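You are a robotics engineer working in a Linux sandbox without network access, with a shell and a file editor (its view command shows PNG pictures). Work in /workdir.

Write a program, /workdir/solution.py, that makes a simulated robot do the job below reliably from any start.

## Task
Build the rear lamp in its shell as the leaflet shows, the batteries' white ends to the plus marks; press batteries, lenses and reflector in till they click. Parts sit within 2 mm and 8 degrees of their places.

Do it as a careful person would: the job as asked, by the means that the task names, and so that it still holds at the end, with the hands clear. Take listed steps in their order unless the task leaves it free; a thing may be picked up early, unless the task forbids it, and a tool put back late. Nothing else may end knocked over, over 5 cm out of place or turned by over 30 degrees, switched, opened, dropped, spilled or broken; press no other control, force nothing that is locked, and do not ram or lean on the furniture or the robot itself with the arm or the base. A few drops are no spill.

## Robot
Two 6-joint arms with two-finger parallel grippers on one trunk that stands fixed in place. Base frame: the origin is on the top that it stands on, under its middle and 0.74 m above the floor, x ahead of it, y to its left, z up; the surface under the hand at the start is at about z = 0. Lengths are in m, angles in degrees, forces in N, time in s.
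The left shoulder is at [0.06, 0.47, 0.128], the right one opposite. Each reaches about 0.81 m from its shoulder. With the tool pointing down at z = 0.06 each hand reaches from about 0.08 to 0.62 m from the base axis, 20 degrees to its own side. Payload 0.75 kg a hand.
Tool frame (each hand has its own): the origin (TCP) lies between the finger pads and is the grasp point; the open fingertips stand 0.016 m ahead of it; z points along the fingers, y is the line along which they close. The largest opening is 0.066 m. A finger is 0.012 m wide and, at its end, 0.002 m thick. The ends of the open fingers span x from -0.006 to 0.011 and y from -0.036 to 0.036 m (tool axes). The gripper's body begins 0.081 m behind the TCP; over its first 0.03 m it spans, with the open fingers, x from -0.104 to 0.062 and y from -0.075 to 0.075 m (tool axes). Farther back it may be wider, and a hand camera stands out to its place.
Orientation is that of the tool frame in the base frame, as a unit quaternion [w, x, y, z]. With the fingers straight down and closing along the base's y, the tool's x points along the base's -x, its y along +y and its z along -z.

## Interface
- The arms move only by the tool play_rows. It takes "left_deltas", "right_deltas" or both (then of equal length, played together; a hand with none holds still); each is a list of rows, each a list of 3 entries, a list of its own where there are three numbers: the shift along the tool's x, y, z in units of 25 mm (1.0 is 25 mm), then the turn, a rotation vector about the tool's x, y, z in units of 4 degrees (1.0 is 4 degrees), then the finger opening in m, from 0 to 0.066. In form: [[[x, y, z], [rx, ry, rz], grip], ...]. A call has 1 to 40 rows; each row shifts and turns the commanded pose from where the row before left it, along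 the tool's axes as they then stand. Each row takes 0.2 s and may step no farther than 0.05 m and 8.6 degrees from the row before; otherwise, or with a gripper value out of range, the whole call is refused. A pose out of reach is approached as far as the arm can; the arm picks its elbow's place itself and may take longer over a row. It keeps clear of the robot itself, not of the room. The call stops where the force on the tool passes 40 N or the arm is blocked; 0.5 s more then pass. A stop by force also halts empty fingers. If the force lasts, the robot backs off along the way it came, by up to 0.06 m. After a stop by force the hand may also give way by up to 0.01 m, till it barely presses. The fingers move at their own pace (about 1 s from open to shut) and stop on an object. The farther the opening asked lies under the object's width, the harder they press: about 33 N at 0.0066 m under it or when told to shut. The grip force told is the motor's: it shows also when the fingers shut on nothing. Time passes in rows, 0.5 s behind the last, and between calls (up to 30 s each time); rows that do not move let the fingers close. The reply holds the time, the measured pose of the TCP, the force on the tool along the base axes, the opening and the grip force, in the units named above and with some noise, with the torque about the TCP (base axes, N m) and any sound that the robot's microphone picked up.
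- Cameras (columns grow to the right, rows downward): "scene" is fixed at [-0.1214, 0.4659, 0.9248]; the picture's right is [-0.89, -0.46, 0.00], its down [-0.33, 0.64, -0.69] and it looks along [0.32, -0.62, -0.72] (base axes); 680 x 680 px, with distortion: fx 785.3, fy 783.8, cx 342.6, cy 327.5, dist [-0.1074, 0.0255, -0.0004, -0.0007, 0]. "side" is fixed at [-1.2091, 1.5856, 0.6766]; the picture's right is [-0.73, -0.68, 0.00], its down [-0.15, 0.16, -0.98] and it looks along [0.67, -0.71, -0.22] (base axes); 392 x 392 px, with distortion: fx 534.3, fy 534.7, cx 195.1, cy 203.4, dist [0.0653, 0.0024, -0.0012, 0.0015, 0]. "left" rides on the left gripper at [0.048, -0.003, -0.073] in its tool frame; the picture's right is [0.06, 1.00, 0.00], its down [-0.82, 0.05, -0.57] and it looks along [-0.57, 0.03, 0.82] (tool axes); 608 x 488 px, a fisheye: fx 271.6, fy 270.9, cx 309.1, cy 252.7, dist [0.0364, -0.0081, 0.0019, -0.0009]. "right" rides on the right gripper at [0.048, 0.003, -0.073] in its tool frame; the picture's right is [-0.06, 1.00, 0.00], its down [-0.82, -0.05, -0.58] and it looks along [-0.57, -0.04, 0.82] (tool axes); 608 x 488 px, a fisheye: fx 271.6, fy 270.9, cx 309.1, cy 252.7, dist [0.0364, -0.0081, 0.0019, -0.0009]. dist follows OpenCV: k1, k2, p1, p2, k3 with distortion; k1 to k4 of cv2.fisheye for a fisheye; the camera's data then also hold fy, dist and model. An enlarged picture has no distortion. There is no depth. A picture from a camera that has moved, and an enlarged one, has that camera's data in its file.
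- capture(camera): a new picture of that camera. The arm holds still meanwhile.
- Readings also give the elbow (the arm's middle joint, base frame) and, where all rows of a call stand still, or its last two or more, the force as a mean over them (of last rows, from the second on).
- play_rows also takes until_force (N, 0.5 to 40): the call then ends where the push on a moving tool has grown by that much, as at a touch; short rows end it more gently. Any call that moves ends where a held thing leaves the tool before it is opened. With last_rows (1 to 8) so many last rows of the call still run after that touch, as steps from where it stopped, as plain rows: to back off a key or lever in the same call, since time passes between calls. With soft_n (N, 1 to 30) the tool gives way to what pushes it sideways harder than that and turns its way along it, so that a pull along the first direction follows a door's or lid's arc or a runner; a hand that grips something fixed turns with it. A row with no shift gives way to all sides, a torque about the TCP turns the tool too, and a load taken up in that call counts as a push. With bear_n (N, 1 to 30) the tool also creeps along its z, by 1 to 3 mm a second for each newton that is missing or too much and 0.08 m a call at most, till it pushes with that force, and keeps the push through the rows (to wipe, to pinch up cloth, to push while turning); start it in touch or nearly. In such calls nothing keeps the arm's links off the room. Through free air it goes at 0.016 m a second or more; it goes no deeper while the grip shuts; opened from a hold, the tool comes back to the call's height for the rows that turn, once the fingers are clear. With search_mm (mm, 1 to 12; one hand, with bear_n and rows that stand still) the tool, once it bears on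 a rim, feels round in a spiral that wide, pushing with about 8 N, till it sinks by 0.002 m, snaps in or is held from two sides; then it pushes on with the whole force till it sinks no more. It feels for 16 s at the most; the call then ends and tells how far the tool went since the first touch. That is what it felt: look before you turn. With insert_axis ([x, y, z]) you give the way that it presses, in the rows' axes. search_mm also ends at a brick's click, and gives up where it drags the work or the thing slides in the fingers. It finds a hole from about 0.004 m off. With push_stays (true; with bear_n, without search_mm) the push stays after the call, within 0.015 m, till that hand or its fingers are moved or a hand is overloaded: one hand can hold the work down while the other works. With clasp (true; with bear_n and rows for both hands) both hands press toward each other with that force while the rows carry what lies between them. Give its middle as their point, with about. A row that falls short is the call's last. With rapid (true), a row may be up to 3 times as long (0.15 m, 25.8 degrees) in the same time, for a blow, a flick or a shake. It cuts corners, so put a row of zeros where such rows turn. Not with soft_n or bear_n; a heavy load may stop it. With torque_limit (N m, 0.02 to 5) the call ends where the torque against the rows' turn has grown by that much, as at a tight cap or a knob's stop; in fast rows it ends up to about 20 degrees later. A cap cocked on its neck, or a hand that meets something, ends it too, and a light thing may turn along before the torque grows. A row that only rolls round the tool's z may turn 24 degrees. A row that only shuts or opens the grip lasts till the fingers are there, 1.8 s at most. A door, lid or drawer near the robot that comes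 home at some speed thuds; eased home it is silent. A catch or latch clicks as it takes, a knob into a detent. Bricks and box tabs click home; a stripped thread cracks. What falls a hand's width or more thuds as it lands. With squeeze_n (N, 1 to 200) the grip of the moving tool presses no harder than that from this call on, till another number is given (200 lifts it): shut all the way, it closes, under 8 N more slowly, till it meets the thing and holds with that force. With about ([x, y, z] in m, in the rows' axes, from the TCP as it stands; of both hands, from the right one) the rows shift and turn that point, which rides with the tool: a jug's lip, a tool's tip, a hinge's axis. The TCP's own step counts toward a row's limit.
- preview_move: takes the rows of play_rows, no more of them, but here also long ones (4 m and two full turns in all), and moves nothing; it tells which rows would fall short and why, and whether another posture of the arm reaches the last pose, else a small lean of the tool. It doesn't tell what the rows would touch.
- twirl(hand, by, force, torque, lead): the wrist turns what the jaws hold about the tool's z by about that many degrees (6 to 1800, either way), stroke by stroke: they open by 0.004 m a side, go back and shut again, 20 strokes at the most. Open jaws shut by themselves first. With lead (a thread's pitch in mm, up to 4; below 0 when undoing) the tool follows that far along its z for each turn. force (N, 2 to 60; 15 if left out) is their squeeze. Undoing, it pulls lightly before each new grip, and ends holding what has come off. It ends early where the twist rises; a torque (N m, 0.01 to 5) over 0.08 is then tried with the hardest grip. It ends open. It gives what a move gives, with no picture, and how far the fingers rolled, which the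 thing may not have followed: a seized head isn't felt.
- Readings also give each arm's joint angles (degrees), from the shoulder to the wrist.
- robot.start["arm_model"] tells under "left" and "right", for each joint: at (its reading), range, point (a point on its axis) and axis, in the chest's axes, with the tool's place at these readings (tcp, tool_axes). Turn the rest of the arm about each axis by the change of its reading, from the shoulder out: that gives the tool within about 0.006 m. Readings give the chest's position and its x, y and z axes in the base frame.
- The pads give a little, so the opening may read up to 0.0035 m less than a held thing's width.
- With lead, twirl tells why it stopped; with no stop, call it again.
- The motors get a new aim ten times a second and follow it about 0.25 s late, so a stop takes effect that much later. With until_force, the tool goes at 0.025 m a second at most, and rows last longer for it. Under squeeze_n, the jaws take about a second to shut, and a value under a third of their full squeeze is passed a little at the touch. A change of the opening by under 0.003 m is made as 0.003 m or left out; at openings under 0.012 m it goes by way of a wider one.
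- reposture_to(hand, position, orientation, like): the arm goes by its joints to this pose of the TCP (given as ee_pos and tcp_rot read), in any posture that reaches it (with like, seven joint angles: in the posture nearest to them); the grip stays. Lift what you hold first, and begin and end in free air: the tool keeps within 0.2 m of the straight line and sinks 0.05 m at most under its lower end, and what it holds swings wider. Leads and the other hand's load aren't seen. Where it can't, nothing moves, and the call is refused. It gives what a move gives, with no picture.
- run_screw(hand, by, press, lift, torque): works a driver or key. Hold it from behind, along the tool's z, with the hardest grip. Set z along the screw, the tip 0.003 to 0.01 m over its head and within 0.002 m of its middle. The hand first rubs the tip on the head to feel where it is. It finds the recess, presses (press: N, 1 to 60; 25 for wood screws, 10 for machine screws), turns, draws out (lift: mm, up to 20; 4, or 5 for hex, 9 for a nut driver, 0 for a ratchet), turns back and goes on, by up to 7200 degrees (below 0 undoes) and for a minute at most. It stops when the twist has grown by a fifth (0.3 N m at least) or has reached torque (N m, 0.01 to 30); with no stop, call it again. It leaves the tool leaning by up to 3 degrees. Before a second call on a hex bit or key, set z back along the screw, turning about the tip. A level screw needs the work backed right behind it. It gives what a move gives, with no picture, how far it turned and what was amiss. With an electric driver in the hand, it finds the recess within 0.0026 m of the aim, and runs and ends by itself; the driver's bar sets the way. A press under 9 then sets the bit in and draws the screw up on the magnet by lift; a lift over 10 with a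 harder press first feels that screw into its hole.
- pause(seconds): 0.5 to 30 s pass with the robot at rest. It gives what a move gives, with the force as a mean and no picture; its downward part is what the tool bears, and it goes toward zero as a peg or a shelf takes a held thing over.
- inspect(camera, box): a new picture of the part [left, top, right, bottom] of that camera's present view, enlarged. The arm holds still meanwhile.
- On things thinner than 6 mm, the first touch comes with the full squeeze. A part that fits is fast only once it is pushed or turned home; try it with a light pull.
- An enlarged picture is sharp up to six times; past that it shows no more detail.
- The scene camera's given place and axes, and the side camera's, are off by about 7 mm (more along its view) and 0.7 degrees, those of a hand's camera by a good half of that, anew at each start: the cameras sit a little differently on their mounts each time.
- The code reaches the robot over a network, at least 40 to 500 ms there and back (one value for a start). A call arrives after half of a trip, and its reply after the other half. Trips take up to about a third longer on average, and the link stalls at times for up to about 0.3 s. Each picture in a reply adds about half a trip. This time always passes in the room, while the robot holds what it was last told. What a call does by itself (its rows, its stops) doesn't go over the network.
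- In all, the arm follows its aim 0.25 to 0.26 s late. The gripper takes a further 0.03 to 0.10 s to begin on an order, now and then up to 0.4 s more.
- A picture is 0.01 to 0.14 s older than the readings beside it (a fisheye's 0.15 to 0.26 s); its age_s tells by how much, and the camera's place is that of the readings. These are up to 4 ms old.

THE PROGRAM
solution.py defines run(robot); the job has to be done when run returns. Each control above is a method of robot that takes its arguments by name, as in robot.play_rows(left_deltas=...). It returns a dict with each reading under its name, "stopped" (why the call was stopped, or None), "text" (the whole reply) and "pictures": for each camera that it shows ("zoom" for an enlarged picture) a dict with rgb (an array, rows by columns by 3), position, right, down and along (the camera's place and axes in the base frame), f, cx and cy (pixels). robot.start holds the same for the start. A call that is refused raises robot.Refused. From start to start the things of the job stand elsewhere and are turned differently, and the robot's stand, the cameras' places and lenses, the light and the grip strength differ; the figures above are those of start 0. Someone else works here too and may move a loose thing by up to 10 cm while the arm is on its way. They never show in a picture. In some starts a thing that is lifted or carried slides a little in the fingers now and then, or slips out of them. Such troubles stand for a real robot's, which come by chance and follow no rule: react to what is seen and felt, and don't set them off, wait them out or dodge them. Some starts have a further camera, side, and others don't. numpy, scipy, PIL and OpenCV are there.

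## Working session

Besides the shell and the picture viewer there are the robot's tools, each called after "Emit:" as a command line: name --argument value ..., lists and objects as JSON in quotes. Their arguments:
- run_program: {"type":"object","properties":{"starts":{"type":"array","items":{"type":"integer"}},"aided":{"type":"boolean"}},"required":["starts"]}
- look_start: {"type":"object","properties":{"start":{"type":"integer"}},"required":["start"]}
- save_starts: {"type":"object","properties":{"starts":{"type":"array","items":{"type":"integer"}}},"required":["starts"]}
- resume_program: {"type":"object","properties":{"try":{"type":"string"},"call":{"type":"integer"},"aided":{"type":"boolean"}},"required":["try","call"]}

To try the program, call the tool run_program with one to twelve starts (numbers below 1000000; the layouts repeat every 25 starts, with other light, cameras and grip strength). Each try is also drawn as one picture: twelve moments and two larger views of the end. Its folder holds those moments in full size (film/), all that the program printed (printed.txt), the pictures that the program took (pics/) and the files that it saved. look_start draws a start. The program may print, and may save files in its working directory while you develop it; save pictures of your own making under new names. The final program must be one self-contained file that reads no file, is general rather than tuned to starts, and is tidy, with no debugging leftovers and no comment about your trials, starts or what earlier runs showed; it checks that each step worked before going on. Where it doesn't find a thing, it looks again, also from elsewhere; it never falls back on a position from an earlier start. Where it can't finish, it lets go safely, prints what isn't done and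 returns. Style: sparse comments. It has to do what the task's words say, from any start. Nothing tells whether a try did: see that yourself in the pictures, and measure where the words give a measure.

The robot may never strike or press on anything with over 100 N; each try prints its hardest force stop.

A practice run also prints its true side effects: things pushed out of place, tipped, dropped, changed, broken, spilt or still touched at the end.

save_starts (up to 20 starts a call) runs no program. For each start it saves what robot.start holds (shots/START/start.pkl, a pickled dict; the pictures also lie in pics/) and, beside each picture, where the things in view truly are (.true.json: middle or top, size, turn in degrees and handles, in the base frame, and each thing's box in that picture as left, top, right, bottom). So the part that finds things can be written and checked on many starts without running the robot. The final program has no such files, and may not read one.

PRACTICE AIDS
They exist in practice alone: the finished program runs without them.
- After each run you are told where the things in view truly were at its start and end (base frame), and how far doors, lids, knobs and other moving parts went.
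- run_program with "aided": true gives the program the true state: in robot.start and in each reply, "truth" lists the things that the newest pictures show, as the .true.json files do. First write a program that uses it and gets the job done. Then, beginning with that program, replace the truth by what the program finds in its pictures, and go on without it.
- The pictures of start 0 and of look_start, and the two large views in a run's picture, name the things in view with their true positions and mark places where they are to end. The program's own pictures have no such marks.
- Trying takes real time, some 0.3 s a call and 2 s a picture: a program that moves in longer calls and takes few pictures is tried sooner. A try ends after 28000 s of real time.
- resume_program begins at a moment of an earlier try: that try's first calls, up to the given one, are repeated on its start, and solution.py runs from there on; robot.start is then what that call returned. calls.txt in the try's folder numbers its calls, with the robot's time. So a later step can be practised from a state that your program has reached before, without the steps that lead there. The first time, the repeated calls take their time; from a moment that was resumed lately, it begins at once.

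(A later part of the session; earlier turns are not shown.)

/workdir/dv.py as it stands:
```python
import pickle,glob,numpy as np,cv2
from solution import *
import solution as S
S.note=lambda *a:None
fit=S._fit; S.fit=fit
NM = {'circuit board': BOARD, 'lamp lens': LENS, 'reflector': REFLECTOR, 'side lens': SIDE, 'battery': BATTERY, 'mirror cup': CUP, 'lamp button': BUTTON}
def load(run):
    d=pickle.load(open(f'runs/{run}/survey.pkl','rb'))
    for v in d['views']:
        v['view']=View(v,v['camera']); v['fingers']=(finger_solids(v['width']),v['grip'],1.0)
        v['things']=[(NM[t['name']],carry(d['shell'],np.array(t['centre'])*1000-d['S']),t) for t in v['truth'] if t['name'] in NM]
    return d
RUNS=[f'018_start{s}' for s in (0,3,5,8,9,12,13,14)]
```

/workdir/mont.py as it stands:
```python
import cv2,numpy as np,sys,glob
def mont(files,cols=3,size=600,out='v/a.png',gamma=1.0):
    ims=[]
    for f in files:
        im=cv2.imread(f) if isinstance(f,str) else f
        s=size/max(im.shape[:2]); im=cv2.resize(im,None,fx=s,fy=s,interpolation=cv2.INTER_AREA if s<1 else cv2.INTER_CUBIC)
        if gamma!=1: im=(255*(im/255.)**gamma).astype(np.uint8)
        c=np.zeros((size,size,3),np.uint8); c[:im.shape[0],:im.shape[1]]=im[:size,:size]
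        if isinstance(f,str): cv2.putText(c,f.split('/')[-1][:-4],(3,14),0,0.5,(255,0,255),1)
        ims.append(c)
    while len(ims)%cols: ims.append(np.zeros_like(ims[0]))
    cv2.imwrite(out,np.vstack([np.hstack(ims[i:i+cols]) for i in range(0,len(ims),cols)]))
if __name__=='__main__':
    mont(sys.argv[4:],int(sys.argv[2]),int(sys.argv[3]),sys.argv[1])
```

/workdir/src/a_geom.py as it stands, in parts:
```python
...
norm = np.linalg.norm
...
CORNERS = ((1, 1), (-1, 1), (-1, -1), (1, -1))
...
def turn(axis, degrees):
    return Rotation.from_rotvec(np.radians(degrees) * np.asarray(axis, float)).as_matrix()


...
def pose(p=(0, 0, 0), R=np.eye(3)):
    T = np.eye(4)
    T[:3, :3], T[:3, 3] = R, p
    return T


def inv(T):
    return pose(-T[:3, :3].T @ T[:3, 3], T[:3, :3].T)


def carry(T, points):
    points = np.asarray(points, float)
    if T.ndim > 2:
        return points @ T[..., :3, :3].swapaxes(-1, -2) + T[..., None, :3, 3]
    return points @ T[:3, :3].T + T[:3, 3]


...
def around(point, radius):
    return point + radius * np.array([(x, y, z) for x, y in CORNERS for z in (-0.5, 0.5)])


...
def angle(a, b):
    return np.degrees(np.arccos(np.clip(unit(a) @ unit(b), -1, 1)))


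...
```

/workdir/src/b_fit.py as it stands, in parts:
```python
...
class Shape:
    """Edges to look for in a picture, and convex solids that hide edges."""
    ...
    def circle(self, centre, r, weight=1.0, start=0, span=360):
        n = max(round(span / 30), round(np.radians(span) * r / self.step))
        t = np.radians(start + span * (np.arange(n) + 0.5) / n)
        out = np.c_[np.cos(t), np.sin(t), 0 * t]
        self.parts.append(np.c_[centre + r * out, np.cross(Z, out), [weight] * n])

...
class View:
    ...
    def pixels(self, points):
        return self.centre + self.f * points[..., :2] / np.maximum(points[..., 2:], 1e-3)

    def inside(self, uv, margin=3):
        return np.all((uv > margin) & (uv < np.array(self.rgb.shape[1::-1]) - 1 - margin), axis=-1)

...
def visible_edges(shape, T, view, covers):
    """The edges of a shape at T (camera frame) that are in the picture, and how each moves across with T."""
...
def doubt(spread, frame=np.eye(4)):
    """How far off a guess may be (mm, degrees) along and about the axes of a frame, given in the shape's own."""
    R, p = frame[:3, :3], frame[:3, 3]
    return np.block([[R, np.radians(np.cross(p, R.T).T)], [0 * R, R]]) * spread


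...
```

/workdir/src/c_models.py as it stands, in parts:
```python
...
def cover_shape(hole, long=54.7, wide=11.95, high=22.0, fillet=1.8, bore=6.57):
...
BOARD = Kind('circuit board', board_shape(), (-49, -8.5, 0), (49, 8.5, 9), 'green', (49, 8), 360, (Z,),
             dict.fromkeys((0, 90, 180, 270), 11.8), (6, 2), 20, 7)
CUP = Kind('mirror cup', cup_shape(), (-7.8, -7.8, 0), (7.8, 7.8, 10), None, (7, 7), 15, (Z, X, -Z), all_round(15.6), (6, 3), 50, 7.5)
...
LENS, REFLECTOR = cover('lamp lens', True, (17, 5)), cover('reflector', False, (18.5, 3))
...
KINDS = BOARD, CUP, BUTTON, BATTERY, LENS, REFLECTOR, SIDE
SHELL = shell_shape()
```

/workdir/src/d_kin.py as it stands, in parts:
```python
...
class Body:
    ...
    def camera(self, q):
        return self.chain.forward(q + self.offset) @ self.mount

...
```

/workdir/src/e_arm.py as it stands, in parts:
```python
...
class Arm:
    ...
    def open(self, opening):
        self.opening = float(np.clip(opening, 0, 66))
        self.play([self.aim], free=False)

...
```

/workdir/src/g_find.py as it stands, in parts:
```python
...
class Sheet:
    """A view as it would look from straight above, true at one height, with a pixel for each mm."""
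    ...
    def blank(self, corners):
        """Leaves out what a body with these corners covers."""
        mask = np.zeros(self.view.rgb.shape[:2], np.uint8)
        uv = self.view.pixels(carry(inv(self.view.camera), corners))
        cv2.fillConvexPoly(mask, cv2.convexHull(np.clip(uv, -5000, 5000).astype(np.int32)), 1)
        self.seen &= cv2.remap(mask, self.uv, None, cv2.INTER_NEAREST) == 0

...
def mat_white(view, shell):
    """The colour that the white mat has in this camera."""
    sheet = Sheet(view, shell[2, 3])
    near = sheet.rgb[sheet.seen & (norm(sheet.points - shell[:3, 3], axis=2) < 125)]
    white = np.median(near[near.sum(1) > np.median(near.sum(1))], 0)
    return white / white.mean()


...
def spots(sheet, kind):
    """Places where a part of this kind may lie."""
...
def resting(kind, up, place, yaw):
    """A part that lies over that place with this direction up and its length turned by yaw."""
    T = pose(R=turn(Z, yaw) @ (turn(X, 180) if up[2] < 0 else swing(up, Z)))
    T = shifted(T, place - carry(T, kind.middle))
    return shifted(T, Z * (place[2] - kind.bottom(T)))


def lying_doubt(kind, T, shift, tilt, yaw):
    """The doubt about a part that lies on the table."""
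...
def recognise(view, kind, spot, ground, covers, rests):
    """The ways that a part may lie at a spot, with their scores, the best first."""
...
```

```bash
cd /workdir; cat > u13.py <<'EOF'
from dv import *
from multiprocessing import Pool
HOLE=Shape(1.0); HOLE.circle((0,0,22),6.57)
def one(run):
    d=load(run); white=mat_white(d['views'][0]['view'],d['shell']); out=[]
    for i,v in enumerate(d['views']):
        close=v['tag']!='survey'
        if close and v['tag'][0] not in('lamp lens','reflector','mirror cup'): continue
        sh=Sheet(v['view'],d['shell'][2,3]+7,white,100 if close else 180)
        sh.blank(carry(d['shell'],list(product((-30,30),(-69,69),(0,12)))))
        for sp in spots(sh,REFLECTOR):
            T,sc=recognise(v['view'],REFLECTOR,sp,d['shell'][2,3]-1,[v['fingers']],REFLECTOR.rests[:1])[0]
            m=carry(T,REFLECTOR.middle); who=[k.name for k,P,t in v['things'] if norm((P-m)[:2])<12]
            h=fit(HOLE,v['view'],T,doubt((1.5,1,0.5,0,0,0)),[v['fingers']],300)[1]
            out.append(('cover',close,who[0] if who else str(m.round()),round(float(sp[0]),2),round(float(sc),2),round(float(h),2), round(float(T[2,3]-d['shell'][2,3]),1), round(float(angle(T[:3,2],Z)),1)))
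        for sp in spots(sh,CUP):
            T,sc=recognise(v['view'],CUP,sp,d['shell'][2,3]-1,[v['fingers']],CUP.rests[:1])[0]
            if sc<0.33: continue
            m=carry(T,CUP.middle); who=[k.name for k,P,t in v['things'] if norm((P-m)[:2])<12]
            r=norm(sh.points-sp[1],axis=2); L=sh.level.mean(2)
            a=(r>12)&(r<17)&sh.seen; b=(r>27)&(r<34)&sh.seen
            if not a.any() or not b.any(): continue
            out.append(('cup',close,who[0] if who else str(m.round()),round(float(sp[0]),2),round(float(sc),2),round(float(np.median(L[a])-np.median(L[b])),2),round(float(np.percentile(L[a],70)-np.percentile(L[b],50)),2)))
    return out
R=[x for r in Pool(2).map(one,RUNS) for x in r]
pickle.dump(R,open('r13.pkl','wb'))
for close in (False,True):
    for who in ('lamp lens','reflector'):
        print(close,who,sorted([x[3:6] for x in R if x[:3]==('cover',close,who)],key=lambda x:x[2]))
    print(close,'other',[x[2:] for x in R if x[:2]==('cover',close) and x[2][0]=='[' and x[4]>0.4])
    print(close,'cup',sorted([x[3:] for x in R if x[:3]==('cup',close,'mirror cup')],key=lambda x:x[2]))
    print(close,'notcup',sorted([x[2:] for x in R if x[:2]==('cup',close) and x[2]!='mirror cup' and x[1+2]*x[4]>0.14],key=lambda x:-x[3]))
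EOF
python3 u13.py
```

```text
False lamp lens [(0.67, 0.86, 0.0), (0.84, 0.79, 0.1), (0.47, 0.63, 0.13), (0.7, 0.86, 0.63), (0.43, 0.87, 0.67), (0.76, 0.81, 0.69), (0.83, 0.8, 0.69), (0.93, 0.59, 0.72), (0.67, 0.8, 0.75), (0.63, 0.82, 0.76), (0.89, 0.7, 0.79), (0.92, 0.76, 0.83), (0.9, 0.74, 0.84), (0.92, 0.76, 0.85), (0.79, 0.74, 0.85), (0.93, 0.86, 0.85), (0.92, 0.72, 0.88), (0.92, 0.86, 0.89)]
False reflector [(0.63, 0.89, 0.04), (0.67, 0.81, 0.15), (0.66, 0.8, 0.19), (0.78, 0.77, 0.19), (0.79, 0.67, 0.2), (0.86, 0.8, 0.22), (0.97, 0.69, 0.23), (1.0, 0.78, 0.24), (0.93, 0.68, 0.29), (0.88, 0.82, 0.3), (0.99, 0.82, 0.32), (0.98, 0.66, 0.34), (0.41, 0.46, 0.34), (0.76, 0.71, 0.35), (0.52, 0.71, 0.4), (0.96, 0.72, 0.45), (0.95, 0.87, 0.46)]
False other [('[ 163. -266.   15.]', 0.52, 0.49, 0.32, -0.3, 6.1), ('[320.  48.  18.]', 0.54, 0.49, 0.06, 1.8, 3.4), ('[ 538. -341.   15.]', 0.91, 0.67, 0.32, -1.1, 2.9), ('[ 539. -339.   14.]', 0.89, 0.75, 0.09, -1.9, 8.9), ('[ 566. -131.   13.]', 0.69, 0.81, 0.09, -2.7, 4.1), ('[404. -86.  14.]', 0.35, 0.54, 0.1, -1.8, 4.2), ('[417. -91.  10.]', 0.64, 0.55, 0.1, -6.0, 2.4), ('[321.  46.  15.]', 0.54, 0.44, 0.06, -0.8, 0.3), ('[321.  45.  15.]', 0.54, 0.41, 0.06, -0.9, 1.1), ('[317. 110.  12.]', 0.58, 0.41, 0.09, -3.3, 2.3), ('[322.  46.  14.]', 0.54, 0.55, 0.08, -1.0, 1.3), ('[ 533. -325.   13.]', 0.85, 0.75, 0.42, -2.0, 0.8), ('[ 534. -348.   14.]', 0.84, 0.83, 0.3, -1.3, 1.7), ('[ 533. -332.   13.]', 0.92, 0.8, 0.18, -2.2, 11.0), ('[ 538. -135.   12.]', 0.83, 0.7, 0.13, -3.2, 3.8), ('[322.  41.  13.]', 0.54, 0.42, 0.09, -2.2, 5.1), ('[322.  41.  14.]', 0.54, 0.42, 0.12, -1.8, 5.4), ('[324.  50.  16.]', 0.54, 0.54, 0.07, 0.3, 8.8), ('[ 543. -373.   15.]', 0.92, 0.82, 0.27, -0.9, 1.4), ('[ 543. -347.   14.]', 0.92, 0.76, 0.36, -1.7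, 2.0), ('[ 544. -347.   13.]', 0.92, 0.75, 0.09, -2.6, 8.0), ('[ 559. -152.   14.]', 0.59, 0.76, 0.0, -2.2, 3.6), ('[ 569. -112.   13.]', 0.51, 0.93, 0.13, -2.5, 2.8), ('[394. -61.  13.]', 0.32, 0.47, 0.01, -3.2, 1.7), ('[318.  46.  15.]', 0.63, 0.41, 0.03, -1.2, 2.1), ('[267.  56.  14.]', 0.59, 0.56, 0.01, -0.9, 5.4), ('[297.  54.  14.]', 0.53, 0.54, 0.01, -0.5, 2.1), ('[262.  51.  14.]', 0.76, 0.48, 0.04, -0.8, 0.2), ('[ 535. -327.   14.]', 0.93, 0.89, 0.34, -1.2, 2.0), ('[ 534. -312.   13.]', 0.84, 0.82, 0.1, -2.2, 9.8), ('[ 535. -342.   13.]', 0.81, 0.77, 0.12, -1.6, 9.8), ('[ 420. -355.   11.]', 0.73, 0.55, 0.11, -3.6, 3.9), ('[ 528. -130.   12.]', 0.63, 0.56, 0.06, -2.4, 6.0), ('[302.  51.  14.]', 0.6, 0.46, 0.02, -0.9, 3.2), ('[302.  51.  14.]', 0.6, 0.46, 0.02, -0.9, 3.2), ('[302.  51.  14.]', 0.6, 0.46, 0.03, -1.1, 3.0), ('[302.  51.  14.]', 0.6, 0.46, 0.02, -0.9, 3.3), ('[317. 107.  12.]', 0.59, 0.41, 0.06, -3.5, 2.6), ('[321.  44.  16.]', 0.54, 0.54, 0.11, 1.0, 8.8), ('[288.  45.  17.]', 0.53, 0.58, 0.04, 1.8, 4.2), ('[  91. -221.    8.]', 0.58, 0.46, 0.1, -7.8, 3.1), ('[  92. -213.    8.]', 0.58, 0.43, 0.13, -8.0, 0.8), ('[ 536. -335.   15.]', 0.93, 0.86, 0.35, -0.7, 3.3), ('[ 535. -340.   15.]', 0.9, 0.73, 0.16, 0.1, 11.8), ('[ 536. -319.   15.]', 0.88, 0.77, 0.17, 0.0, 12.0), ('[ 552. -142.   13.]', 0.63, 0.55, 0.14, -2.5, 4.3), ('[322.  42.  15.]', 0.52, 0.41, 0.04, -0.9, 2.8), ('[322.  41.  15.]', 0.52, 0.41, 0.04, -0.7, 2.5), ('[322.  41.  15.]', 0.52, 0.41, 0.04, -0.2, 2.0), ('[310.   2.  13.]', 0.55, 0.42, 0.12, -2.6, 1.8), ('[282.   4.  14.]', 0.53, 0.58, 0.01, -1.6, 0.8), ('[ 549. -345.   14.]', 0.87, 0.82, 0.32, -1.3, 0.8), ('[ 551. -378.   14.]', 0.79, 0.79, 0.34, -1.3, 2.9), ('[ 558. -147.   12.]', 0.85, 0.71, 0.12, -3.1, 2.0), ('[ 547. -348.   15.]',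 0.76, 0.73, 0.07, -0.3, 11.3), ('[317.   2.  14.]', 0.5, 0.49, 0.03, -1.2, 3.0), ('[317.   7.  16.]', 0.5, 0.46, 0.03, 0.7, 1.6), ('[319.  49.  16.]', 0.54, 0.52, 0.04, 0.4, 2.9), ('[ 517. -356.   18.]', 0.78, 0.73, 0.4, 3.4, 9.1), ('[ 518. -328.   20.]', 0.77, 0.69, 0.36, 4.9, 9.2), ('[ 522. -339.   14.]', 0.9, 0.76, 0.23, -1.2, 2.5), ('[ 545. -140.   12.]', 0.83, 0.69, 0.09, -2.8, 5.5), ('[320.  46.  15.]', 0.53, 0.41, 0.03, -0.2, 2.1), ('[254. -88.  15.]', 0.61, 0.41, 0.22, -1.2, 4.3), ('[254. -88.  15.]', 0.61, 0.41, 0.22, -1.3, 4.4), ('[265. -87.  17.]', 0.61, 0.48, 0.11, 0.9, 4.5), ('[265. -87.  17.]', 0.61, 0.48, 0.12, 0.7, 4.5), ('[ 519. -384.   15.]', 0.85, 0.7, 0.38, -1.3, 0.5), ('[ 520. -357.   14.]', 0.84, 0.77, 0.34, -2.1, 3.9), ('[ 543. -159.   12.]', 0.78, 0.65, 0.11, -3.6, 3.0), ('[ 520. -358.   13.]', 0.72, 0.76, 0.09, -2.9, 9.2)]
False cup [(0.72, 0.48, -0.24, -0.03), (0.47, 0.48, -0.2, -0.14), (0.7, 0.51, -0.16, -0.07), (0.82, 0.41, -0.15, -0.1), (0.46, 0.42, -0.13, -0.09), (0.76, 0.55, -0.13, -0.09), (0.4, 0.46, -0.12, -0.02), (0.85, 0.63, -0.12, -0.07), (0.7, 0.6, -0.12, -0.08), (0.59, 0.5, -0.11, -0.03), (0.45, 0.55, -0.1, -0.05), (0.44, 0.54, -0.09, -0.06), (0.66, 0.57, -0.08, -0.03), (0.56, 0.48, -0.07, -0.03), (0.87, 0.69, -0.07, -0.03), (0.55, 0.46, -0.06, -0.04), (0.63, 0.61, -0.06, -0.02), (0.47, 0.47, -0.06, -0.03), (0.51, 0.51, -0.06, 0.01), (0.8, 0.55, -0.06, -0.04), (0.43, 0.43, -0.06, -0.05), (0.5, 0.46, -0.06, -0.04), (0.81, 0.53, -0.06, 0.02), (0.72, 0.6, -0.05, -0.02), (0.83, 0.53, -0.05, 0.0), (0.6, 0.55, -0.05, -0.03), (0.49, 0.56, -0.05, -0.03), (0.79, 0.56, -0.05, 0.01), (0.75, 0.55, -0.05, -0.04), (0.64, 0.55, -0.05, -0.0), (0.69, 0.56, -0.05, -0.03), (0.54, 0.35, -0.04, -0.02), (0.67, 0.55, -0.04, -0.02), (0.6, 0.51, -0.04, 0.37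), (0.72, 0.63, -0.02, 0.01), (0.66, 0.51, -0.0, 0.08), (0.69, 0.49, -0.0, 0.04), (0.69, 0.54, 0.0, 0.03), (0.6, 0.58, 0.12, 0.34)]
False notcup [('[ 590. -315.    8.]', 0.44, 0.38, 0.74, 0.75), ('[ 593. -447.    8.]', 0.45, 0.42, 0.67, 0.7), ('[ 605. -450.    7.]', 0.42, 0.42, 0.61, 0.7), ('[ 528. -411.    8.]', 0.38, 0.37, 0.53, 0.65), ('[ 604. -330.    8.]', 0.43, 0.52, 0.48, 0.74), ('[ 219. -112.    8.]', 0.4, 0.37, 0.42, 0.45), ('[ 610. -315.    7.]', 0.5, 0.48, 0.41, 0.57), ('[ 226. -372.   10.]', 0.57, 0.35, 0.37, 0.39), ('[271.   1.   7.]', 0.49, 0.41, 0.34, 0.51), ('[ 223. -381.    5.]', 0.47, 0.39, 0.26, 0.3), ('[ 261. -341.    9.]', 0.42, 0.38, 0.21, 0.27), ('[ 585. -346.    6.]', 0.45, 0.45, 0.21, 0.37), ('[ 598. -317.    7.]', 0.42, 0.45, 0.19, 0.76), ('[ 599. -282.    6.]', 0.45, 0.5, 0.15, 0.35), ('[ 587. -145.    8.]', 0.61, 0.37, 0.14, 0.17), ('[ 261. -173.    6.]', 0.43, 0.44, 0.14, 0.15), ('[ 611. -265.    5.]', 0.52, 0.54, 0.14, 0.23), ('button', 0.75, 0.53, 0.14, 0.17), ('[ 597. -313.    8.]', 0.44, 0.42, 0.11, 0.98), ('[ 272. -183.    7.]', 0.39, 0.4, 0.08, 0.1), ('[302. -46.   7.]', 0.49, 0.4, 0.08, 0.68), ('[ 551. -125.    7.]', 0.52, 0.42, 0.06, 0.1), ('[ 268. -344.    7.]', 0.47, 0.38, 0.06, 0.08), ('[ 257. -174.    7.]', 0.38, 0.38, 0.04, 0.06), ('[ 567. -104.    7.]', 0.57, 0.52, 0.04, 0.1), ('[ 209. -364.    4.]', 0.42, 0.41, 0.04, 0.06), ('button', 0.75, 0.42, 0.04, 0.09), ('[ 598. -251.    4.]', 0.46, 0.53, 0.03, 0.16), ('[284. -46.   9.]', 0.46, 0.37, 0.03, 0.22), ('[ 265. -385.    5.]', 0.49, 0.45, 0.03, 0.04), ('[ 226. -344.   10.]', 0.54, 0.38, 0.02, 0.04), ('[ 562. -162.    6.]', 0.48, 0.49, 0.02, 0.08), ('[ 220. -369.    4.]', 0.44, 0.39, 0.01, 0.02), ('[ 231. -368.    7.]', 0.41, 0.35, 0.01, 0.01), ('circuit board', 0.63, 0.41, 0.01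, 0.18), ('[ 222. -372.    6.]', 0.39, 0.4, 0.01, 0.02), ('button', 0.61, 0.39, 0.01, 0.03), ('[ 266. -370.    6.]', 0.4, 0.38, 0.01, 0.02), ('[ 388. -179.    5.]', 0.4, 0.51, 0.01, 0.04), ('[ 331. -537.    6.]', 0.39, 0.36, 0.01, 0.11), ('lamp lens', 0.42, 0.55, 0.01, 0.07), ('[ 279. -393.    6.]', 0.5, 0.37, 0.0, 0.02), ('[373. -37.   7.]', 0.48, 0.33, -0.0, 0.01), ('[ 579. -162.    9.]', 0.46, 0.5, 0.0, 0.2), ('[ 242. -310.    7.]', 0.5, 0.35, 0.0, 0.01), ('[ 376. -172.    5.]', 0.35, 0.46, -0.01, 0.02), ('[ 148. -256.    6.]', 0.41, 0.37, -0.01, 0.06), ('[ 577. -114.    7.]', 0.54, 0.51, -0.01, 0.07), ('circuit board', 0.6, 0.4, -0.01, 0.13), ('[ 226. -344.    9.]', 0.5, 0.38, -0.01, 0.01), ('[ 358. -334.    8.]', 0.46, 0.35, -0.01, 0.02), ('[ 265. -343.    7.]', 0.43, 0.38, -0.02, -0.0), ('[ 557. -153.    7.]', 0.54, 0.5, -0.02, 0.04), ('button', 0.85, 0.37, -0.02, -0.01), ('button', 0.51, 0.4, -0.02, -0.02), ('[ 136. -175.    8.]', 0.44, 0.38, -0.02, 0.02), ('[ 269. -381.    5.]', 0.53, 0.39, -0.02, 0.01), ('button', 0.57, 0.35, -0.02, 0.0), ('button', 0.86, 0.36, -0.02, -0.01), ('button', 0.65, 0.41, -0.02, -0.0), ('[ 267. -371.    5.]', 0.43, 0.43, -0.02, -0.01), ('button', 0.84, 0.4, -0.03, -0.02), ('[ 242. -309.    7.]', 0.59, 0.35, -0.03, -0.01), ('button', 0.85, 0.36, -0.03, -0.02), ('[ 246. -297.    7.]', 0.62, 0.38, -0.03, -0.02), ('[ 349. -367.    8.]', 0.55, 0.44, -0.03, -0.01), ('button', 0.63, 0.34, -0.04, -0.01), ('[ 254. -297.    8.]', 0.54, 0.42, -0.04, -0.02), ('[ 226. -306.    6.]', 0.6, 0.36, -0.04, -0.02), ('[ 244. -310.    7.]', 0.55, 0.42, -0.04, -0.02), ('[ 577. -137.    7.]', 0.53, 0.42, -0.04, 0.0), ('button', 0.47, 0.63, -0.04, -0.02), ('[ 356. -348.    8.]', 0.55, 0.4, -0.05, -0.03), ('[ 248. -267.    7.]', 0.58, 0.36, -0.05, -0.03), ('[ 219.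 -377.    7.]', 0.47, 0.39, -0.05, -0.02), ('button', 0.72, 0.41, -0.05, -0.03), ('[  94. -185.    6.]', 0.42, 0.34, -0.05, -0.0), ('[572. -60.   7.]', 0.38, 0.38, -0.05, -0.02), ('[ 585. -137.    8.]', 0.63, 0.4, -0.05, -0.0), ('[ 232. -357.    5.]', 0.51, 0.35, -0.05, -0.01), ('button', 0.75, 0.39, -0.05, 0.01), ('button', 0.85, 0.36, -0.05, -0.04), ('[ 570. -145.    8.]', 0.59, 0.41, -0.05, -0.0), ('circuit board', 0.55, 0.4, -0.06, 0.28), ('[ 289. -365.    7.]', 0.5, 0.4, -0.06, -0.01), ('button', 0.8, 0.38, -0.06, -0.04), ('circuit board', 0.63, 0.45, -0.06, 0.0), ('[217.   2.   9.]', 0.4, 0.39, -0.07, 0.1), ('[ 227. -308.    7.]', 0.47, 0.35, -0.07, -0.05), ('[ 319. -361.    8.]', 0.55, 0.4, -0.07, -0.03), ('circuit board', 0.53, 0.47, -0.08, -0.02), ('[350.  -9.   9.]', 0.45, 0.36, -0.08, 0.04), ('[ 221. -379.    6.]', 0.43, 0.34, -0.08, -0.01), ('[ 591. -293.    5.]', 0.44, 0.5, -0.08, 0.03), ('[ 249. -267.    8.]', 0.59, 0.45, -0.09, -0.06), ('button', 0.67, 0.37, -0.09, -0.06), ('[ 223. -331.    7.]', 0.48, 0.39, -0.1, -0.03), ('[299. -35.   8.]', 0.51, 0.33, -0.11, -0.06), ('circuit board', 0.48, 0.47, -0.11, -0.05), ('[ 583. -367.   10.]', 0.63, 0.44, -0.11, -0.06), ('[ 589. -330.    6.]', 0.44, 0.49, -0.11, 0.03), ('[ 288. -356.    7.]', 0.42, 0.46, -0.12, -0.01), ('circuit board', 0.63, 0.43, -0.12, -0.04), ('[ 245. -296.    7.]', 0.5, 0.35, -0.12, -0.02), ('circuit board', 0.62, 0.43, -0.13, -0.05), ('circuit board', 0.54, 0.44, -0.13, -0.03), ('circuit board', 0.56, 0.42, -0.13, -0.04), ('circuit board', 0.5, 0.36, -0.13, -0.03), ('circuit board', 0.47, 0.44, -0.14, -0.02), ('[ 572. -347.   11.]', 0.66, 0.37, -0.14, -0.1), ('[ 582. -395.    9.]', 0.46, 0.37, -0.14, -0.12), ('[295. -35.   8.]', 0.45, 0.42, -0.15, -0.09), ('lamp lens', 0.81, 0.56, -0.15, 0.14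), ('[ 585. -359.    9.]', 0.6, 0.48, -0.15, -0.11), ('[ 585. -368.   12.]', 0.62, 0.48, -0.15, -0.04), ('circuit board', 0.52, 0.42, -0.15, -0.03), ('circuit board', 0.46, 0.46, -0.16, -0.01), ('[ 568. -334.   11.]', 0.69, 0.55, -0.16, -0.1), ('[ 570. -316.    6.]', 0.73, 0.41, -0.16, -0.06), ('circuit board', 0.53, 0.47, -0.16, -0.09), ('[ 552. -401.   10.]', 0.57, 0.43, -0.16, -0.08), ('[ 572. -390.   12.]', 0.57, 0.47, -0.17, -0.14), ('[ 586. -326.    9.]', 0.69, 0.39, -0.17, -0.11), ('[ 554. -378.   12.]', 0.63, 0.51, -0.17, -0.07), ('[ 568. -297.    8.]', 0.59, 0.45, -0.18, -0.16), ('[ 579. -321.   10.]', 0.68, 0.39, -0.18, -0.15), ('[ 573. -373.   11.]', 0.61, 0.5, -0.18, -0.07), ('[ 578. -330.   10.]', 0.66, 0.34, -0.19, -0.13), ('[ 565. -306.    7.]', 0.7, 0.41, -0.19, -0.07), ('[ 555. -344.   11.]', 0.68, 0.54, -0.19, -0.09), ('[ 554. -334.   11.]', 0.69, 0.39, -0.19, -0.13), ('[ 568. -300.    7.]', 0.5, 0.52, -0.2, -0.19), ('circuit board', 0.5, 0.37, -0.2, -0.08), ('[ 556. -303.    7.]', 0.63, 0.53, -0.2, -0.18), ('[294. -60.   9.]', 0.5, 0.35, -0.21, -0.1), ('[ 551. -366.    9.]', 0.7, 0.52, -0.21, -0.18), ('[ 573. -318.    9.]', 0.51, 0.42, -0.22, -0.2), ('[ 570. -356.    9.]', 0.7, 0.51, -0.22, -0.19), ('circuit board', 0.48, 0.42, -0.22, -0.13), ('[ 400. -426.    6.]', 0.5, 0.33, -0.22, -0.07), ('[ 571. -329.    9.]', 0.69, 0.38, -0.22, -0.2), ('[ 571. -340.   10.]', 0.67, 0.44, -0.22, -0.19), ('[ 573. -383.    9.]', 0.64, 0.51, -0.22, -0.17), ('[ 552. -366.    9.]', 0.59, 0.53, -0.22, -0.19), ('[ 572. -341.    8.]', 0.57, 0.38, -0.24, -0.22), ('[ 571. -365.    7.]', 0.49, 0.45, -0.25, -0.22), ('[ 578. -354.    9.]', 0.62, 0.51, -0.25, -0.21), ('[ 572. -310.    7.]', 0.53, 0.52, -0.25, -0.23), ('[474. 110.   7.]', 0.92, 0.63, -0.26, -0.18), ('[468.  49.   8.]',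 0.85, 0.57, -0.26, -0.18), ('[ 556. -374.    8.]', 0.57, 0.44, -0.26, -0.23), ('[473.  46.   8.]', 0.79, 0.57, -0.26, -0.2), ('[ 568. -326.    7.]', 0.6, 0.56, -0.28, -0.26), ('[468.  65.   8.]', 0.83, 0.38, -0.28, -0.22), ('[477.  44.  10.]', 0.8, 0.4, -0.28, -0.23), ('[ 574. -360.    8.]', 0.64, 0.49, -0.29, -0.26), ('circuit board', 0.58, 0.41, -0.29, -0.2), ('[ 551. -335.    7.]', 0.58, 0.52, -0.29, -0.26), ('[471.  46.  10.]', 0.79, 0.41, -0.29, -0.23), ('[465.   7.   8.]', 0.9, 0.53, -0.3, -0.23), ('[469.   6.   9.]', 0.83, 0.55, -0.3, -0.23), ('[472.  48.   9.]', 0.87, 0.39, -0.31, -0.26), ('[471.  44.   8.]', 0.72, 0.58, -0.31, -0.23), ('lamp lens', 0.63, 0.37, -0.31, 0.05), ('[474.  41.  10.]', 0.8, 0.41, -0.31, -0.24), ('[475. 103.   8.]', 0.6, 0.34, -0.32, -0.2), ('[452.  58.   8.]', 0.86, 0.5, -0.32, -0.24), ('[473.  51.   8.]', 0.63, 0.58, -0.33, -0.23), ('[474.  49.   8.]', 0.86, 0.59, -0.33, -0.25), ('[ 583. -312.    8.]', 0.38, 0.4, -0.34, 0.1), ('[453.  56.   7.]', 0.88, 0.57, -0.34, -0.27), ('circuit board', 0.53, 0.45, -0.35, -0.12), ('[ 572. -352.    7.]', 0.56, 0.5, -0.35, -0.32), ('[ 592. -449.    6.]', 0.42, 0.4, -0.35, 0.58), ('[470.  51.   8.]', 0.9, 0.55, -0.36, -0.25), ('[ 348. -291.    8.]', 0.37, 0.5, -0.43, -0.16), ('[ 187. -191.   10.]', 0.4, 0.47, -0.43, 0.01), ('[ 554. -179.    8.]', 0.45, 0.4, -0.45, 0.59), ('lamp lens', 0.54, 0.4, -0.5, 0.09), ('lamp lens', 0.88, 0.58, -0.67, -0.23), ('lamp lens', 0.78, 0.54, -0.71, -0.42), ('lamp lens', 0.87, 0.56, -0.72, -0.29), ('lamp lens', 0.66, 0.42, -0.73, -0.39), ('lamp lens', 0.74, 0.44, -0.78, -0.43), ('lamp lens', 0.43, 0.55, -0.85, -0.75), ('[ 580. -445.    7.]', 0.4, 0.39, -0.9, -0.02), ('[574. 108.   7.]', 0.54, 0.52, -0.93, -0.68), ('[556. -54.  10.]', 0.44, 0.34, -0.93, 0.04), ('[572. 156.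   6.]', 0.45, 0.48, -0.95, -0.74), ('circuit board', 0.49, 0.45, -0.98, -0.19), ('lamp lens', 0.9, 0.56, -1.04, -0.36), ('lamp lens', 0.92, 0.54, -1.08, -0.33), ('lamp lens', 0.89, 0.57, -1.25, -0.57), ('lamp lens', 0.88, 0.41, -1.3, -0.56), ('lamp lens', 0.93, 0.62, -1.33, -0.58)]
True lamp lens [(0.88, 0.71, 0.21), (0.86, 0.78, 0.5), (0.85, 0.62, 0.61), (0.86, 0.74, 0.73), (0.81, 0.77, 0.84), (0.85, 0.71, 0.85), (0.88, 0.8, 0.93), (0.87, 0.67, 0.93)]
True reflector [(0.59, 0.74, 0.19), (0.95, 0.79, 0.38), (0.91, 0.8, 0.43), (0.9, 0.65, 0.44), (0.97, 0.84, 0.47), (0.94, 0.8, 0.47), (0.93, 0.88, 0.5), (0.95, 0.8, 0.51)]
True other []
True cup [(0.88, 0.48, -0.14, -0.09), (0.75, 0.71, -0.14, -0.01), (0.75, 0.74, -0.12, -0.09), (0.7, 0.53, -0.12, -0.03), (0.35, 0.54, -0.12, -0.06), (0.57, 0.74, -0.09, -0.05), (0.51, 0.57, -0.09, -0.06), (0.66, 0.78, -0.08, -0.04), (0.73, 0.8, -0.08, 0.2), (0.59, 0.8, -0.04, 0.02), (0.8, 0.86, -0.04, -0.02), (0.73, 0.5, -0.03, 0.18), (0.69, 0.83, -0.03, -0.0), (0.65, 0.52, -0.03, 0.41), (0.57, 0.78, -0.02, 0.04), (0.44, 0.55, -0.01, 0.01), (0.36, 0.63, -0.01, 0.09), (0.71, 0.8, 0.0, 0.01), (0.54, 0.66, 0.01, 0.04), (0.59, 0.8, 0.02, 0.08), (0.73, 0.75, 0.14, 0.17)]
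True notcup [('button', 0.46, 0.35, 0.0, 0.01), ('[469.   7.   5.]', 0.83, 0.42, -0.32, -0.25), ('lamp lens', 0.74, 0.35, -0.69, -0.49), ('lamp lens', 0.91, 0.36, -1.32, -0.66), ('lamp lens', 0.94, 0.34, -1.52, -0.62), ('lamp lens', 0.91, 0.34, -1.67, -0.68)]
```

```bash
cd /workdir; cat >> dv.py <<'EOF'
from mont import mont
def overlay(view,items,covers=(),label='',box=None,gamma=0.75):
    im=(255*(view.rgb[...,::-1]/255.)**gamma).astype(np.uint8); k=800/len(im); im=cv2.resize(im,None,fx=k,fy=k,interpolation=cv2.INTER_CUBIC); U=[]
    for j,(sh,T) in enumerate(items):
        uv=visible_edges(sh,inv(view.camera)@T,view,[(c,inv(view.camera)@w,g) for c,w,g in covers])[0]; U.append((uv+0.5)*k-0.5)
        for p in uv: cv2.circle(im,tuple(np.rint(((p+0.5)*k-0.5)*16).astype(int)),13,[(0,255,255),(255,0,255)][j%2],-1,cv2.LINE_AA,4)
    if box:
        U=np.concatenate(U); c=(U.min(0)+U.max(0))/2; h=np.ptp(U,axis=0).max()*box/2
        im=cv2.getRectSubPix(im,(int(2*h),int(2*h)),tuple(map(float,c))); im=cv2.resize(im,(500,500),interpolation=cv2.INTER_CUBIC)
    cv2.putText(im,label,(5,22),0,0.6,(255,0,255),2); return im
EOF
cat > u14.py <<'EOF'
from dv import *
from multiprocessing import Pool
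def one(run):
    d=load(run); white=mat_white(d['views'][0]['view'],d['shell']); out=[]
    for i,v in enumerate(d['views']):
        if v['tag']=='survey' or v['tag'][0] not in('lamp lens',): continue
        sh=Sheet(v['view'],d['shell'][2,3]+7,white,100)
        sp=spots(sh,LENS)[0]
        T,sc=recognise(v['view'],LENS,sp,d['shell'][2,3]-1,[v['fingers']],LENS.rests[:1])[0]
        out.append(overlay(v['view'],[(LENS.shape,T)],[v['fingers']],f'{run[4:]} {sc:.2f} z{T[2,3]-d["shell"][2,3]:.1f}',1.15))
    return out
mont([x for r in Pool(2).map(one,RUNS) for x in r],4,500)
EOF
python3 u14.py
```

```text
(no output)
```

View /workdir/v/a.png

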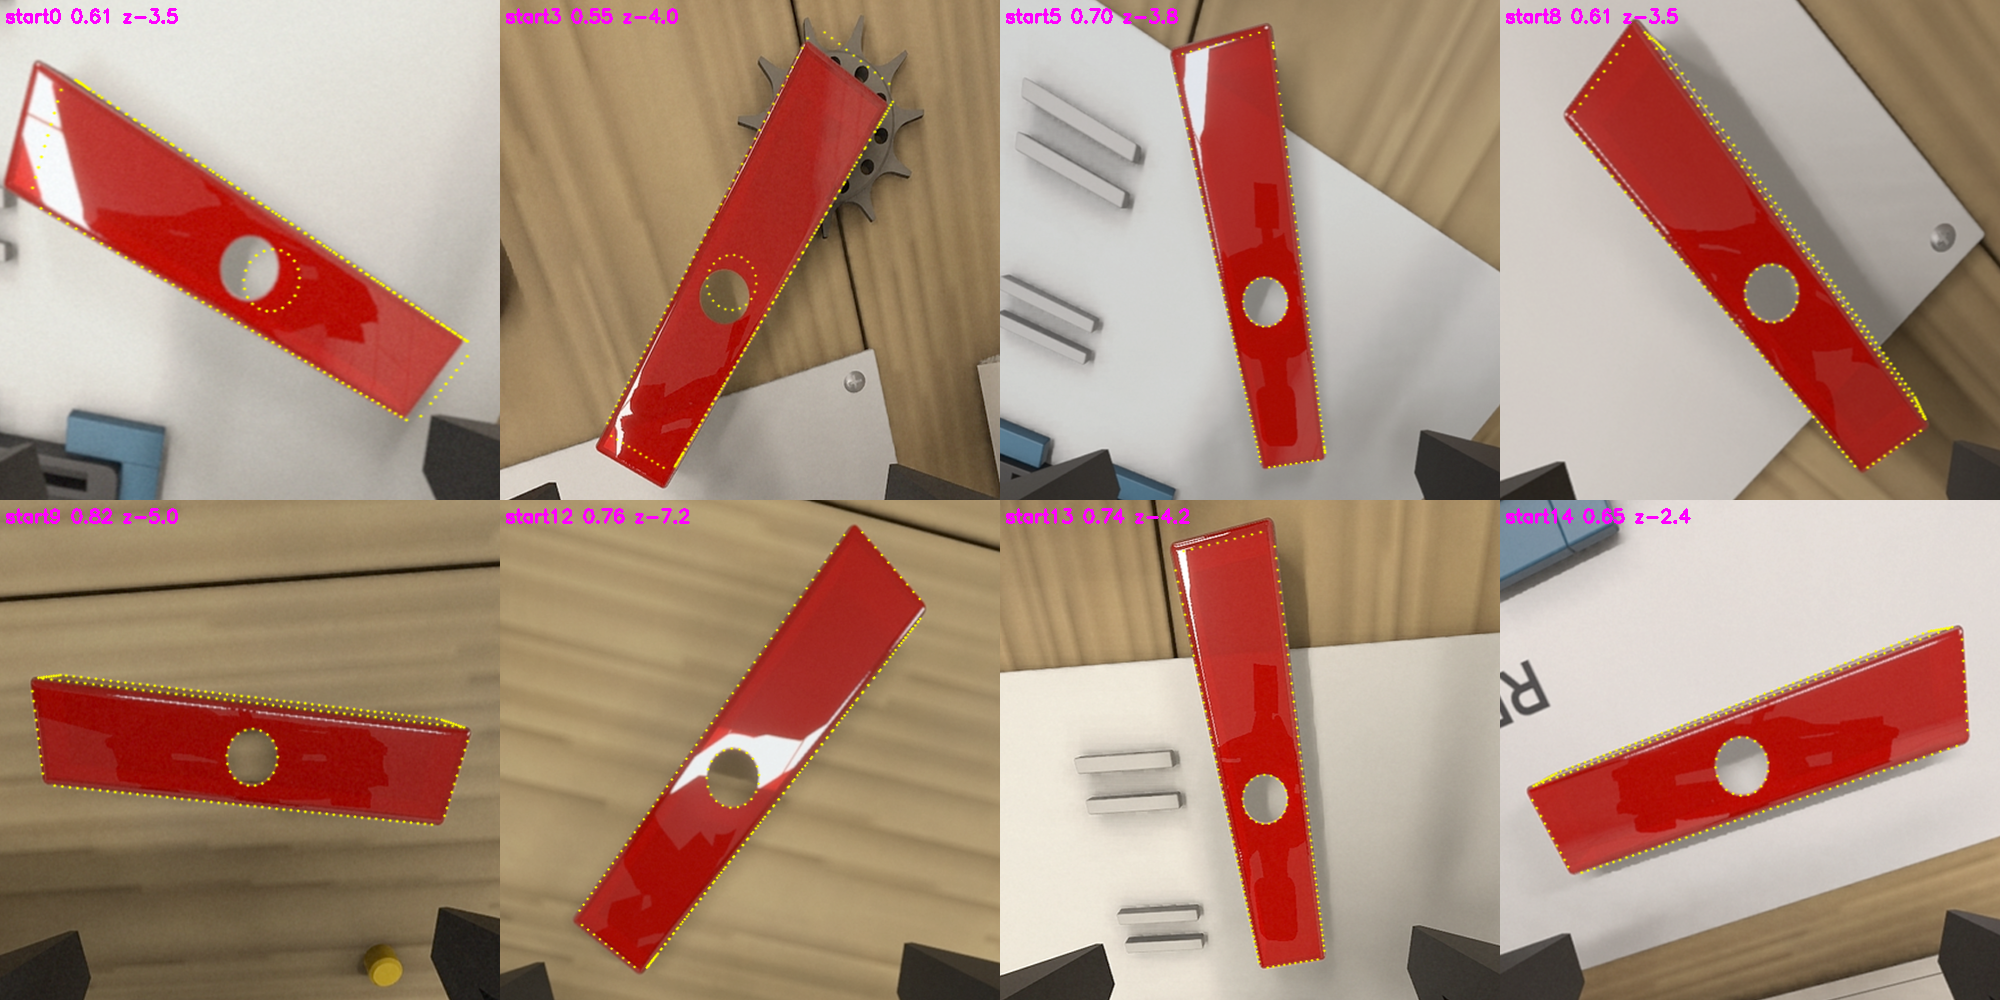

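```bash
cd /workdir; cat > u15.py <<'EOF'
from dv import *
from multiprocessing import Pool
items=[]
for run in RUNS:
    d=load(run); white=mat_white(d['views'][0]['view'],d['shell'])
    for i,v in enumerate(d['views']):
        if v['tag']=='survey' or v['tag'][0] not in('lamp lens','reflector'): continue
        k=NM[v['tag'][0]]; t=v['tag'][2]
        sh=Sheet(v['view'],d['shell'][2,3]+18,white,100)
        sp=spots(sh,k)[0]
        T=resting(k,Z,np.r_[sp[1][:2],v['tag'][1][2]-11],sp[2])
        T,sc=fit(k.shape,v['view'],T,lying_doubt(k,T,4,3,3),[v['fingers']],6000)
        items.append((k,v,T,v['tag'][1],t))
print(items[0][4])
def ev(p):
    out=[]
    for k,v,T,P,t in items:
        sh=cover_shape(k is LENS,*p)
        best=max((fit(sh,v['view'],T,lying_doubt(k,T,s,1,0.5),[v['fingers']],300) for s in (0.7,1.5)),key=lambda f:f[1])
        out.append((best[1],carry(best[0],k.middle)[2]-P[2],k is LENS))
    out=np.array(out); L=out[:,2]>0
    return p,out[L,0].mean(),out[~L,0].mean(),np.median(out[L,1]),np.median(out[~L,1])
ps=[(54.7,w,22,f,b) for w,b in ((11.95,6.57),(11.75,6.45),(11.6,6.4),(11.45,6.3),(11.3,6.25)) for f in (1.8,1.0)]
for r in Pool(2).map(ev,ps): print(r[0],np.array(r[1:]).round(3).tolist())
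EOF
python3 u15.py
```

```text
{'name': 'lamp lens', 'centre': [0.385, -0.08, 0.015], 'size': [0.109, 0.024, 0.022], 'yaw': -17.0, 'tilt': 0, 'foot_top_z': [0.004, 0.026]}
(54.7, 11.95, 22, 1.8, 6.57) [0.703, 0.791, -2.7, -2.681]
(54.7, 11.95, 22, 1.0, 6.57) [0.68, 0.786, -3.176, -3.218]
(54.7, 11.75, 22, 1.8, 6.45) [0.737, 0.784, -1.816, -3.482]
(54.7, 11.75, 22, 1.0, 6.45) [0.733, 0.774, -2.421, -3.084]
(54.7, 11.6, 22, 1.8, 6.4) [0.722, 0.786, -1.281, -2.365]
(54.7, 11.6, 22, 1.0, 6.4) [0.721, 0.789, -1.862, -2.974]
(54.7, 11.45, 22, 1.8, 6.3) [0.658, 0.784, -1.538, -2.875]
(54.7, 11.45, 22, 1.0, 6.3) [0.653, 0.781, -1.737, -3.268]
(54.7, 11.3, 22, 1.8, 6.25) [0.636, 0.734, -1.695, -4.022]
(54.7, 11.3, 22, 1.0, 6.25) [0.633, 0.758, -2.409, -3.173]
```

```bash
cd /workdir; cat > u16.py <<'EOF'
from dv import *
from multiprocessing import Pool
def one(run):
    out=[]
    d=load(run); white=mat_white(d['views'][0]['view'],d['shell'])
    for i,v in enumerate(d['views']):
        if v['tag']=='survey': continue
        k=NM[v['tag'][0]]; t=v['tag'][2]; P=v['tag'][1]
        sh=Sheet(v['view'],d['shell'][2,3]+(18 if k.colour=='red' else 7),white,100)
        sp=[s for s in spots(sh,k) if norm((s[1]-P)[:2])<12]
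        if not sp: out.append((k.name,run,None)); continue
        T,sc=recognise(v['view'],k,sp[0],d['shell'][2,3]-2,[v['fingers']],k.rests[:1])[0]
        T,sc=fit(k.shape,v['view'],T,lying_doubt(k,T,3,3,2),[v['fingers']],3000)
        out.append((k.name,run,np.r_[carry(T,k.middle)-P,sc]))
    return out
R=[x for r in Pool(2).map(one,RUNS) for x in r]
for k in KINDS:
    A=np.array([x[2] for x in R if x[0]==k.name and x[2] is not None])
    print(k.name,[x[1] for x in R if x[0]==k.name and x[2] is None],'z',np.percentile(A[:,2],[0,25,50,75,100]),'xy',np.percentile(norm(A[:,:2],axis=1),[50,100]),'score',np.percentile(A[:,3],[0,25,50]))
EOF
python3 u16.py
```

```text
circuit board [] z [-3.11 -2.62 -2.27 -2.04 -1.87] xy [0.54 1.03] score [0.7  0.73 0.74]
mirror cup [] z [-2.73 -0.73 -0.39 -0.27  1.67] xy [0.97 2.2 ] score [0.49 0.72 0.78]
button [] z [-1.03 -1.01 -0.69 -0.22  6.  ] xy [0.55 1.53] score [0.28 0.73 0.77]
battery ['018_start0'] z [-1.82 -1.41 -1.32 -1.07 -0.48] xy [0.66 0.97] score [0.56 0.61 0.65]
lamp lens [] z [-4.17 -3.52 -3.14 -2.18 -1.72] xy [1.06 1.96] score [0.64 0.67 0.71]
reflector [] z [-8.36 -6.18 -4.37 -2.68 -2.13] xy [1.22 2.4 ] score [0.61 0.81 0.82]
side lens [] z [-1.66 -1.04 -0.65 -0.01  0.56] xy [0.62 2.13] score [0.6  0.71 0.74]
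```

```bash
cd /workdir; cat > u17.py <<'EOF'
from dv import *
from multiprocessing import Pool
def one(run):
    out=[]
    d=load(run); white=mat_white(d['views'][0]['view'],d['shell'])
    for i,v in enumerate(d['views']):
        V=v['view']
        if V.inside(V.pixels(carry(inv(V.camera)@d['shell'],[(41*x,80*y,0) for x,y in CORNERS]))).all():
            T,sc=fit(SHELL,V,d['shell'],doubt((3,3,4,1,1,1)),[v['fingers']],3000)
            if sc>0.5: out.append(('shell',norm(V.camera[:3,3]-T[:3,3]),(T-d['shell'])[2,3]))
        for k,P,t in v['things']:
            if k not in (BOARD,LENS,REFLECTOR) or not V.inside(V.pixels(carry(inv(V.camera),around(P,40)))).all(): continue
            best=max((fit(k.shape,V,T,lying_doubt(k,T,4,4,2),[v['fingers']],3000) for a in ((0,180) if k is BOARD else (0,)) for T in [pose(P,turn(Z,t['yaw']+a))@pose(-k.middle)]),key=lambda f:f[1])
            if best[1]>0.6: out.append((k.name,norm(V.camera[:3,3]-P),(carry(best[0],k.middle)-P)[2]))
    return out
R=[x for r in Pool(2).map(one,RUNS) for x in r]
for n in ('shell','circuit board','lamp lens','reflector'):
    A=np.array([x[1:] for x in R if x[0]==n])
    print(n,[(len(A[m]),A[m,0].mean().round(),np.median(A[m,1]).round(2),A[m,1].std().round(2)) for m in (A[:,0]<220,A[:,0]>220) if m.any()])
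EOF
python3 u17.py
```

```text
shell [(10, np.float64(305.0), np.float64(-0.06), np.float64(0.46))]
circuit board [(4, np.float64(159.0), np.float64(-2.01), np.float64(0.15)), (11, np.float64(301.0), np.float64(-1.93), np.float64(0.56))]
lamp lens [(7, np.float64(156.0), np.float64(-2.83), np.float64(0.74)), (13, np.float64(289.0), np.float64(-3.52), np.float64(1.3))]
reflector [(7, np.float64(159.0), np.float64(-2.66), np.float64(0.87)), (8, np.float64(287.0), np.float64(-3.04), np.float64(1.5))]
```

```bash
cd /workdir; cat > u18.py <<'EOF'
from dv import *
items=[]
for run in RUNS:
    d=load(run); white=mat_white(d['views'][0]['view'],d['shell'])
    for i,v in enumerate(d['views']):
        V=v['view']
        for k,P,t in v['things']:
            if k not in (LENS,REFLECTOR) or t['tilt']>0 or not V.inside(V.pixels(carry(inv(V.camera),around(P,40)))).all(): continue
            T=pose(P-0.55*Z,turn(Z,t['yaw']))@pose(-k.middle)
            e=carry(inv(T),V.camera[:3,3])
            items.append((k,v,T,e))
def ev(p):
    out=[]
    for k,v,T,e in items:
        if norm(e)>220: continue
        sh=cover_shape(k is LENS,*p)
        best=max((fit(sh,v['view'],T,doubt((s,s,0.05,0.3,0.3,1)),[v['fingers']],1000) for s in (1,2)),key=lambda f:f[1])
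        out.append((best[1],k is LENS))
    out=np.array(out); L=out[:,1]>0
    return p,out[L,0].mean(),out[~L,0].mean()
if __name__=='__main__':
    from multiprocessing import Pool
    ps=[(l,w,22,f,6.43) for l in (54.0,54.5) for w in (11.5,11.75,12) for f in (1.2,2.2,3.2)]
    for r in Pool(2).map(ev,ps): print(r[0],np.array(r[1:]).round(3).tolist())
    ims=[]
    for k,v,T,e in sorted([i for i in items if norm(i[3])<220],key=lambda i:-abs(i[3][1]))[:4]:
        T=fit(k.shape,v['view'],T,doubt((2,2,0.05,0.3,0.3,1)),[v['fingers']],1000)[0]
        V=v['view']; im=overlay(V,[(k.shape,T)],[v['fingers']],str(e.round())); kk=800/len(V.rgb)
        for x in (-50,50):
            c=(V.pixels(carry(inv(V.camera)@T,(x,0,11)))+.5)*kk-.5
            ims.append(cv2.resize(cv2.getRectSubPix(im,(220,220),tuple(map(float,c))),(480,480),interpolation=cv2.INTER_CUBIC))
    mont(ims,4,480)
EOF
python3 u18.py
```

```text
(54.0, 11.5, 22, 1.2, 6.43) [0.715, 0.757]
(54.0, 11.5, 22, 2.2, 6.43) [0.656, 0.775]
(54.0, 11.5, 22, 3.2, 6.43) [0.62, 0.791]
(54.0, 11.75, 22, 1.2, 6.43) [0.692, 0.657]
(54.0, 11.75, 22, 2.2, 6.43) [0.683, 0.673]
(54.0, 11.75, 22, 3.2, 6.43) [0.684, 0.683]
(54.0, 12, 22, 1.2, 6.43) [0.546, 0.644]
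(54.0, 12, 22, 2.2, 6.43) [0.555, 0.677]
(54.0, 12, 22, 3.2, 6.43) [0.593, 0.68]
(54.5, 11.5, 22, 1.2, 6.43) [0.682, 0.725]
(54.5, 11.5, 22, 2.2, 6.43) [0.694, 0.769]
(54.5, 11.5, 22, 3.2, 6.43) [0.645, 0.801]
(54.5, 11.75, 22, 1.2, 6.43) [0.659, 0.621]
(54.5, 11.75, 22, 2.2, 6.43) [0.724, 0.663]
(54.5, 11.75, 22, 3.2, 6.43) [0.711, 0.699]
(54.5, 12, 22, 1.2, 6.43) [0.513, 0.603]
(54.5, 12, 22, 2.2, 6.43) [0.596, 0.665]
(54.5, 12, 22, 3.2, 6.43) [0.619, 0.695]
```

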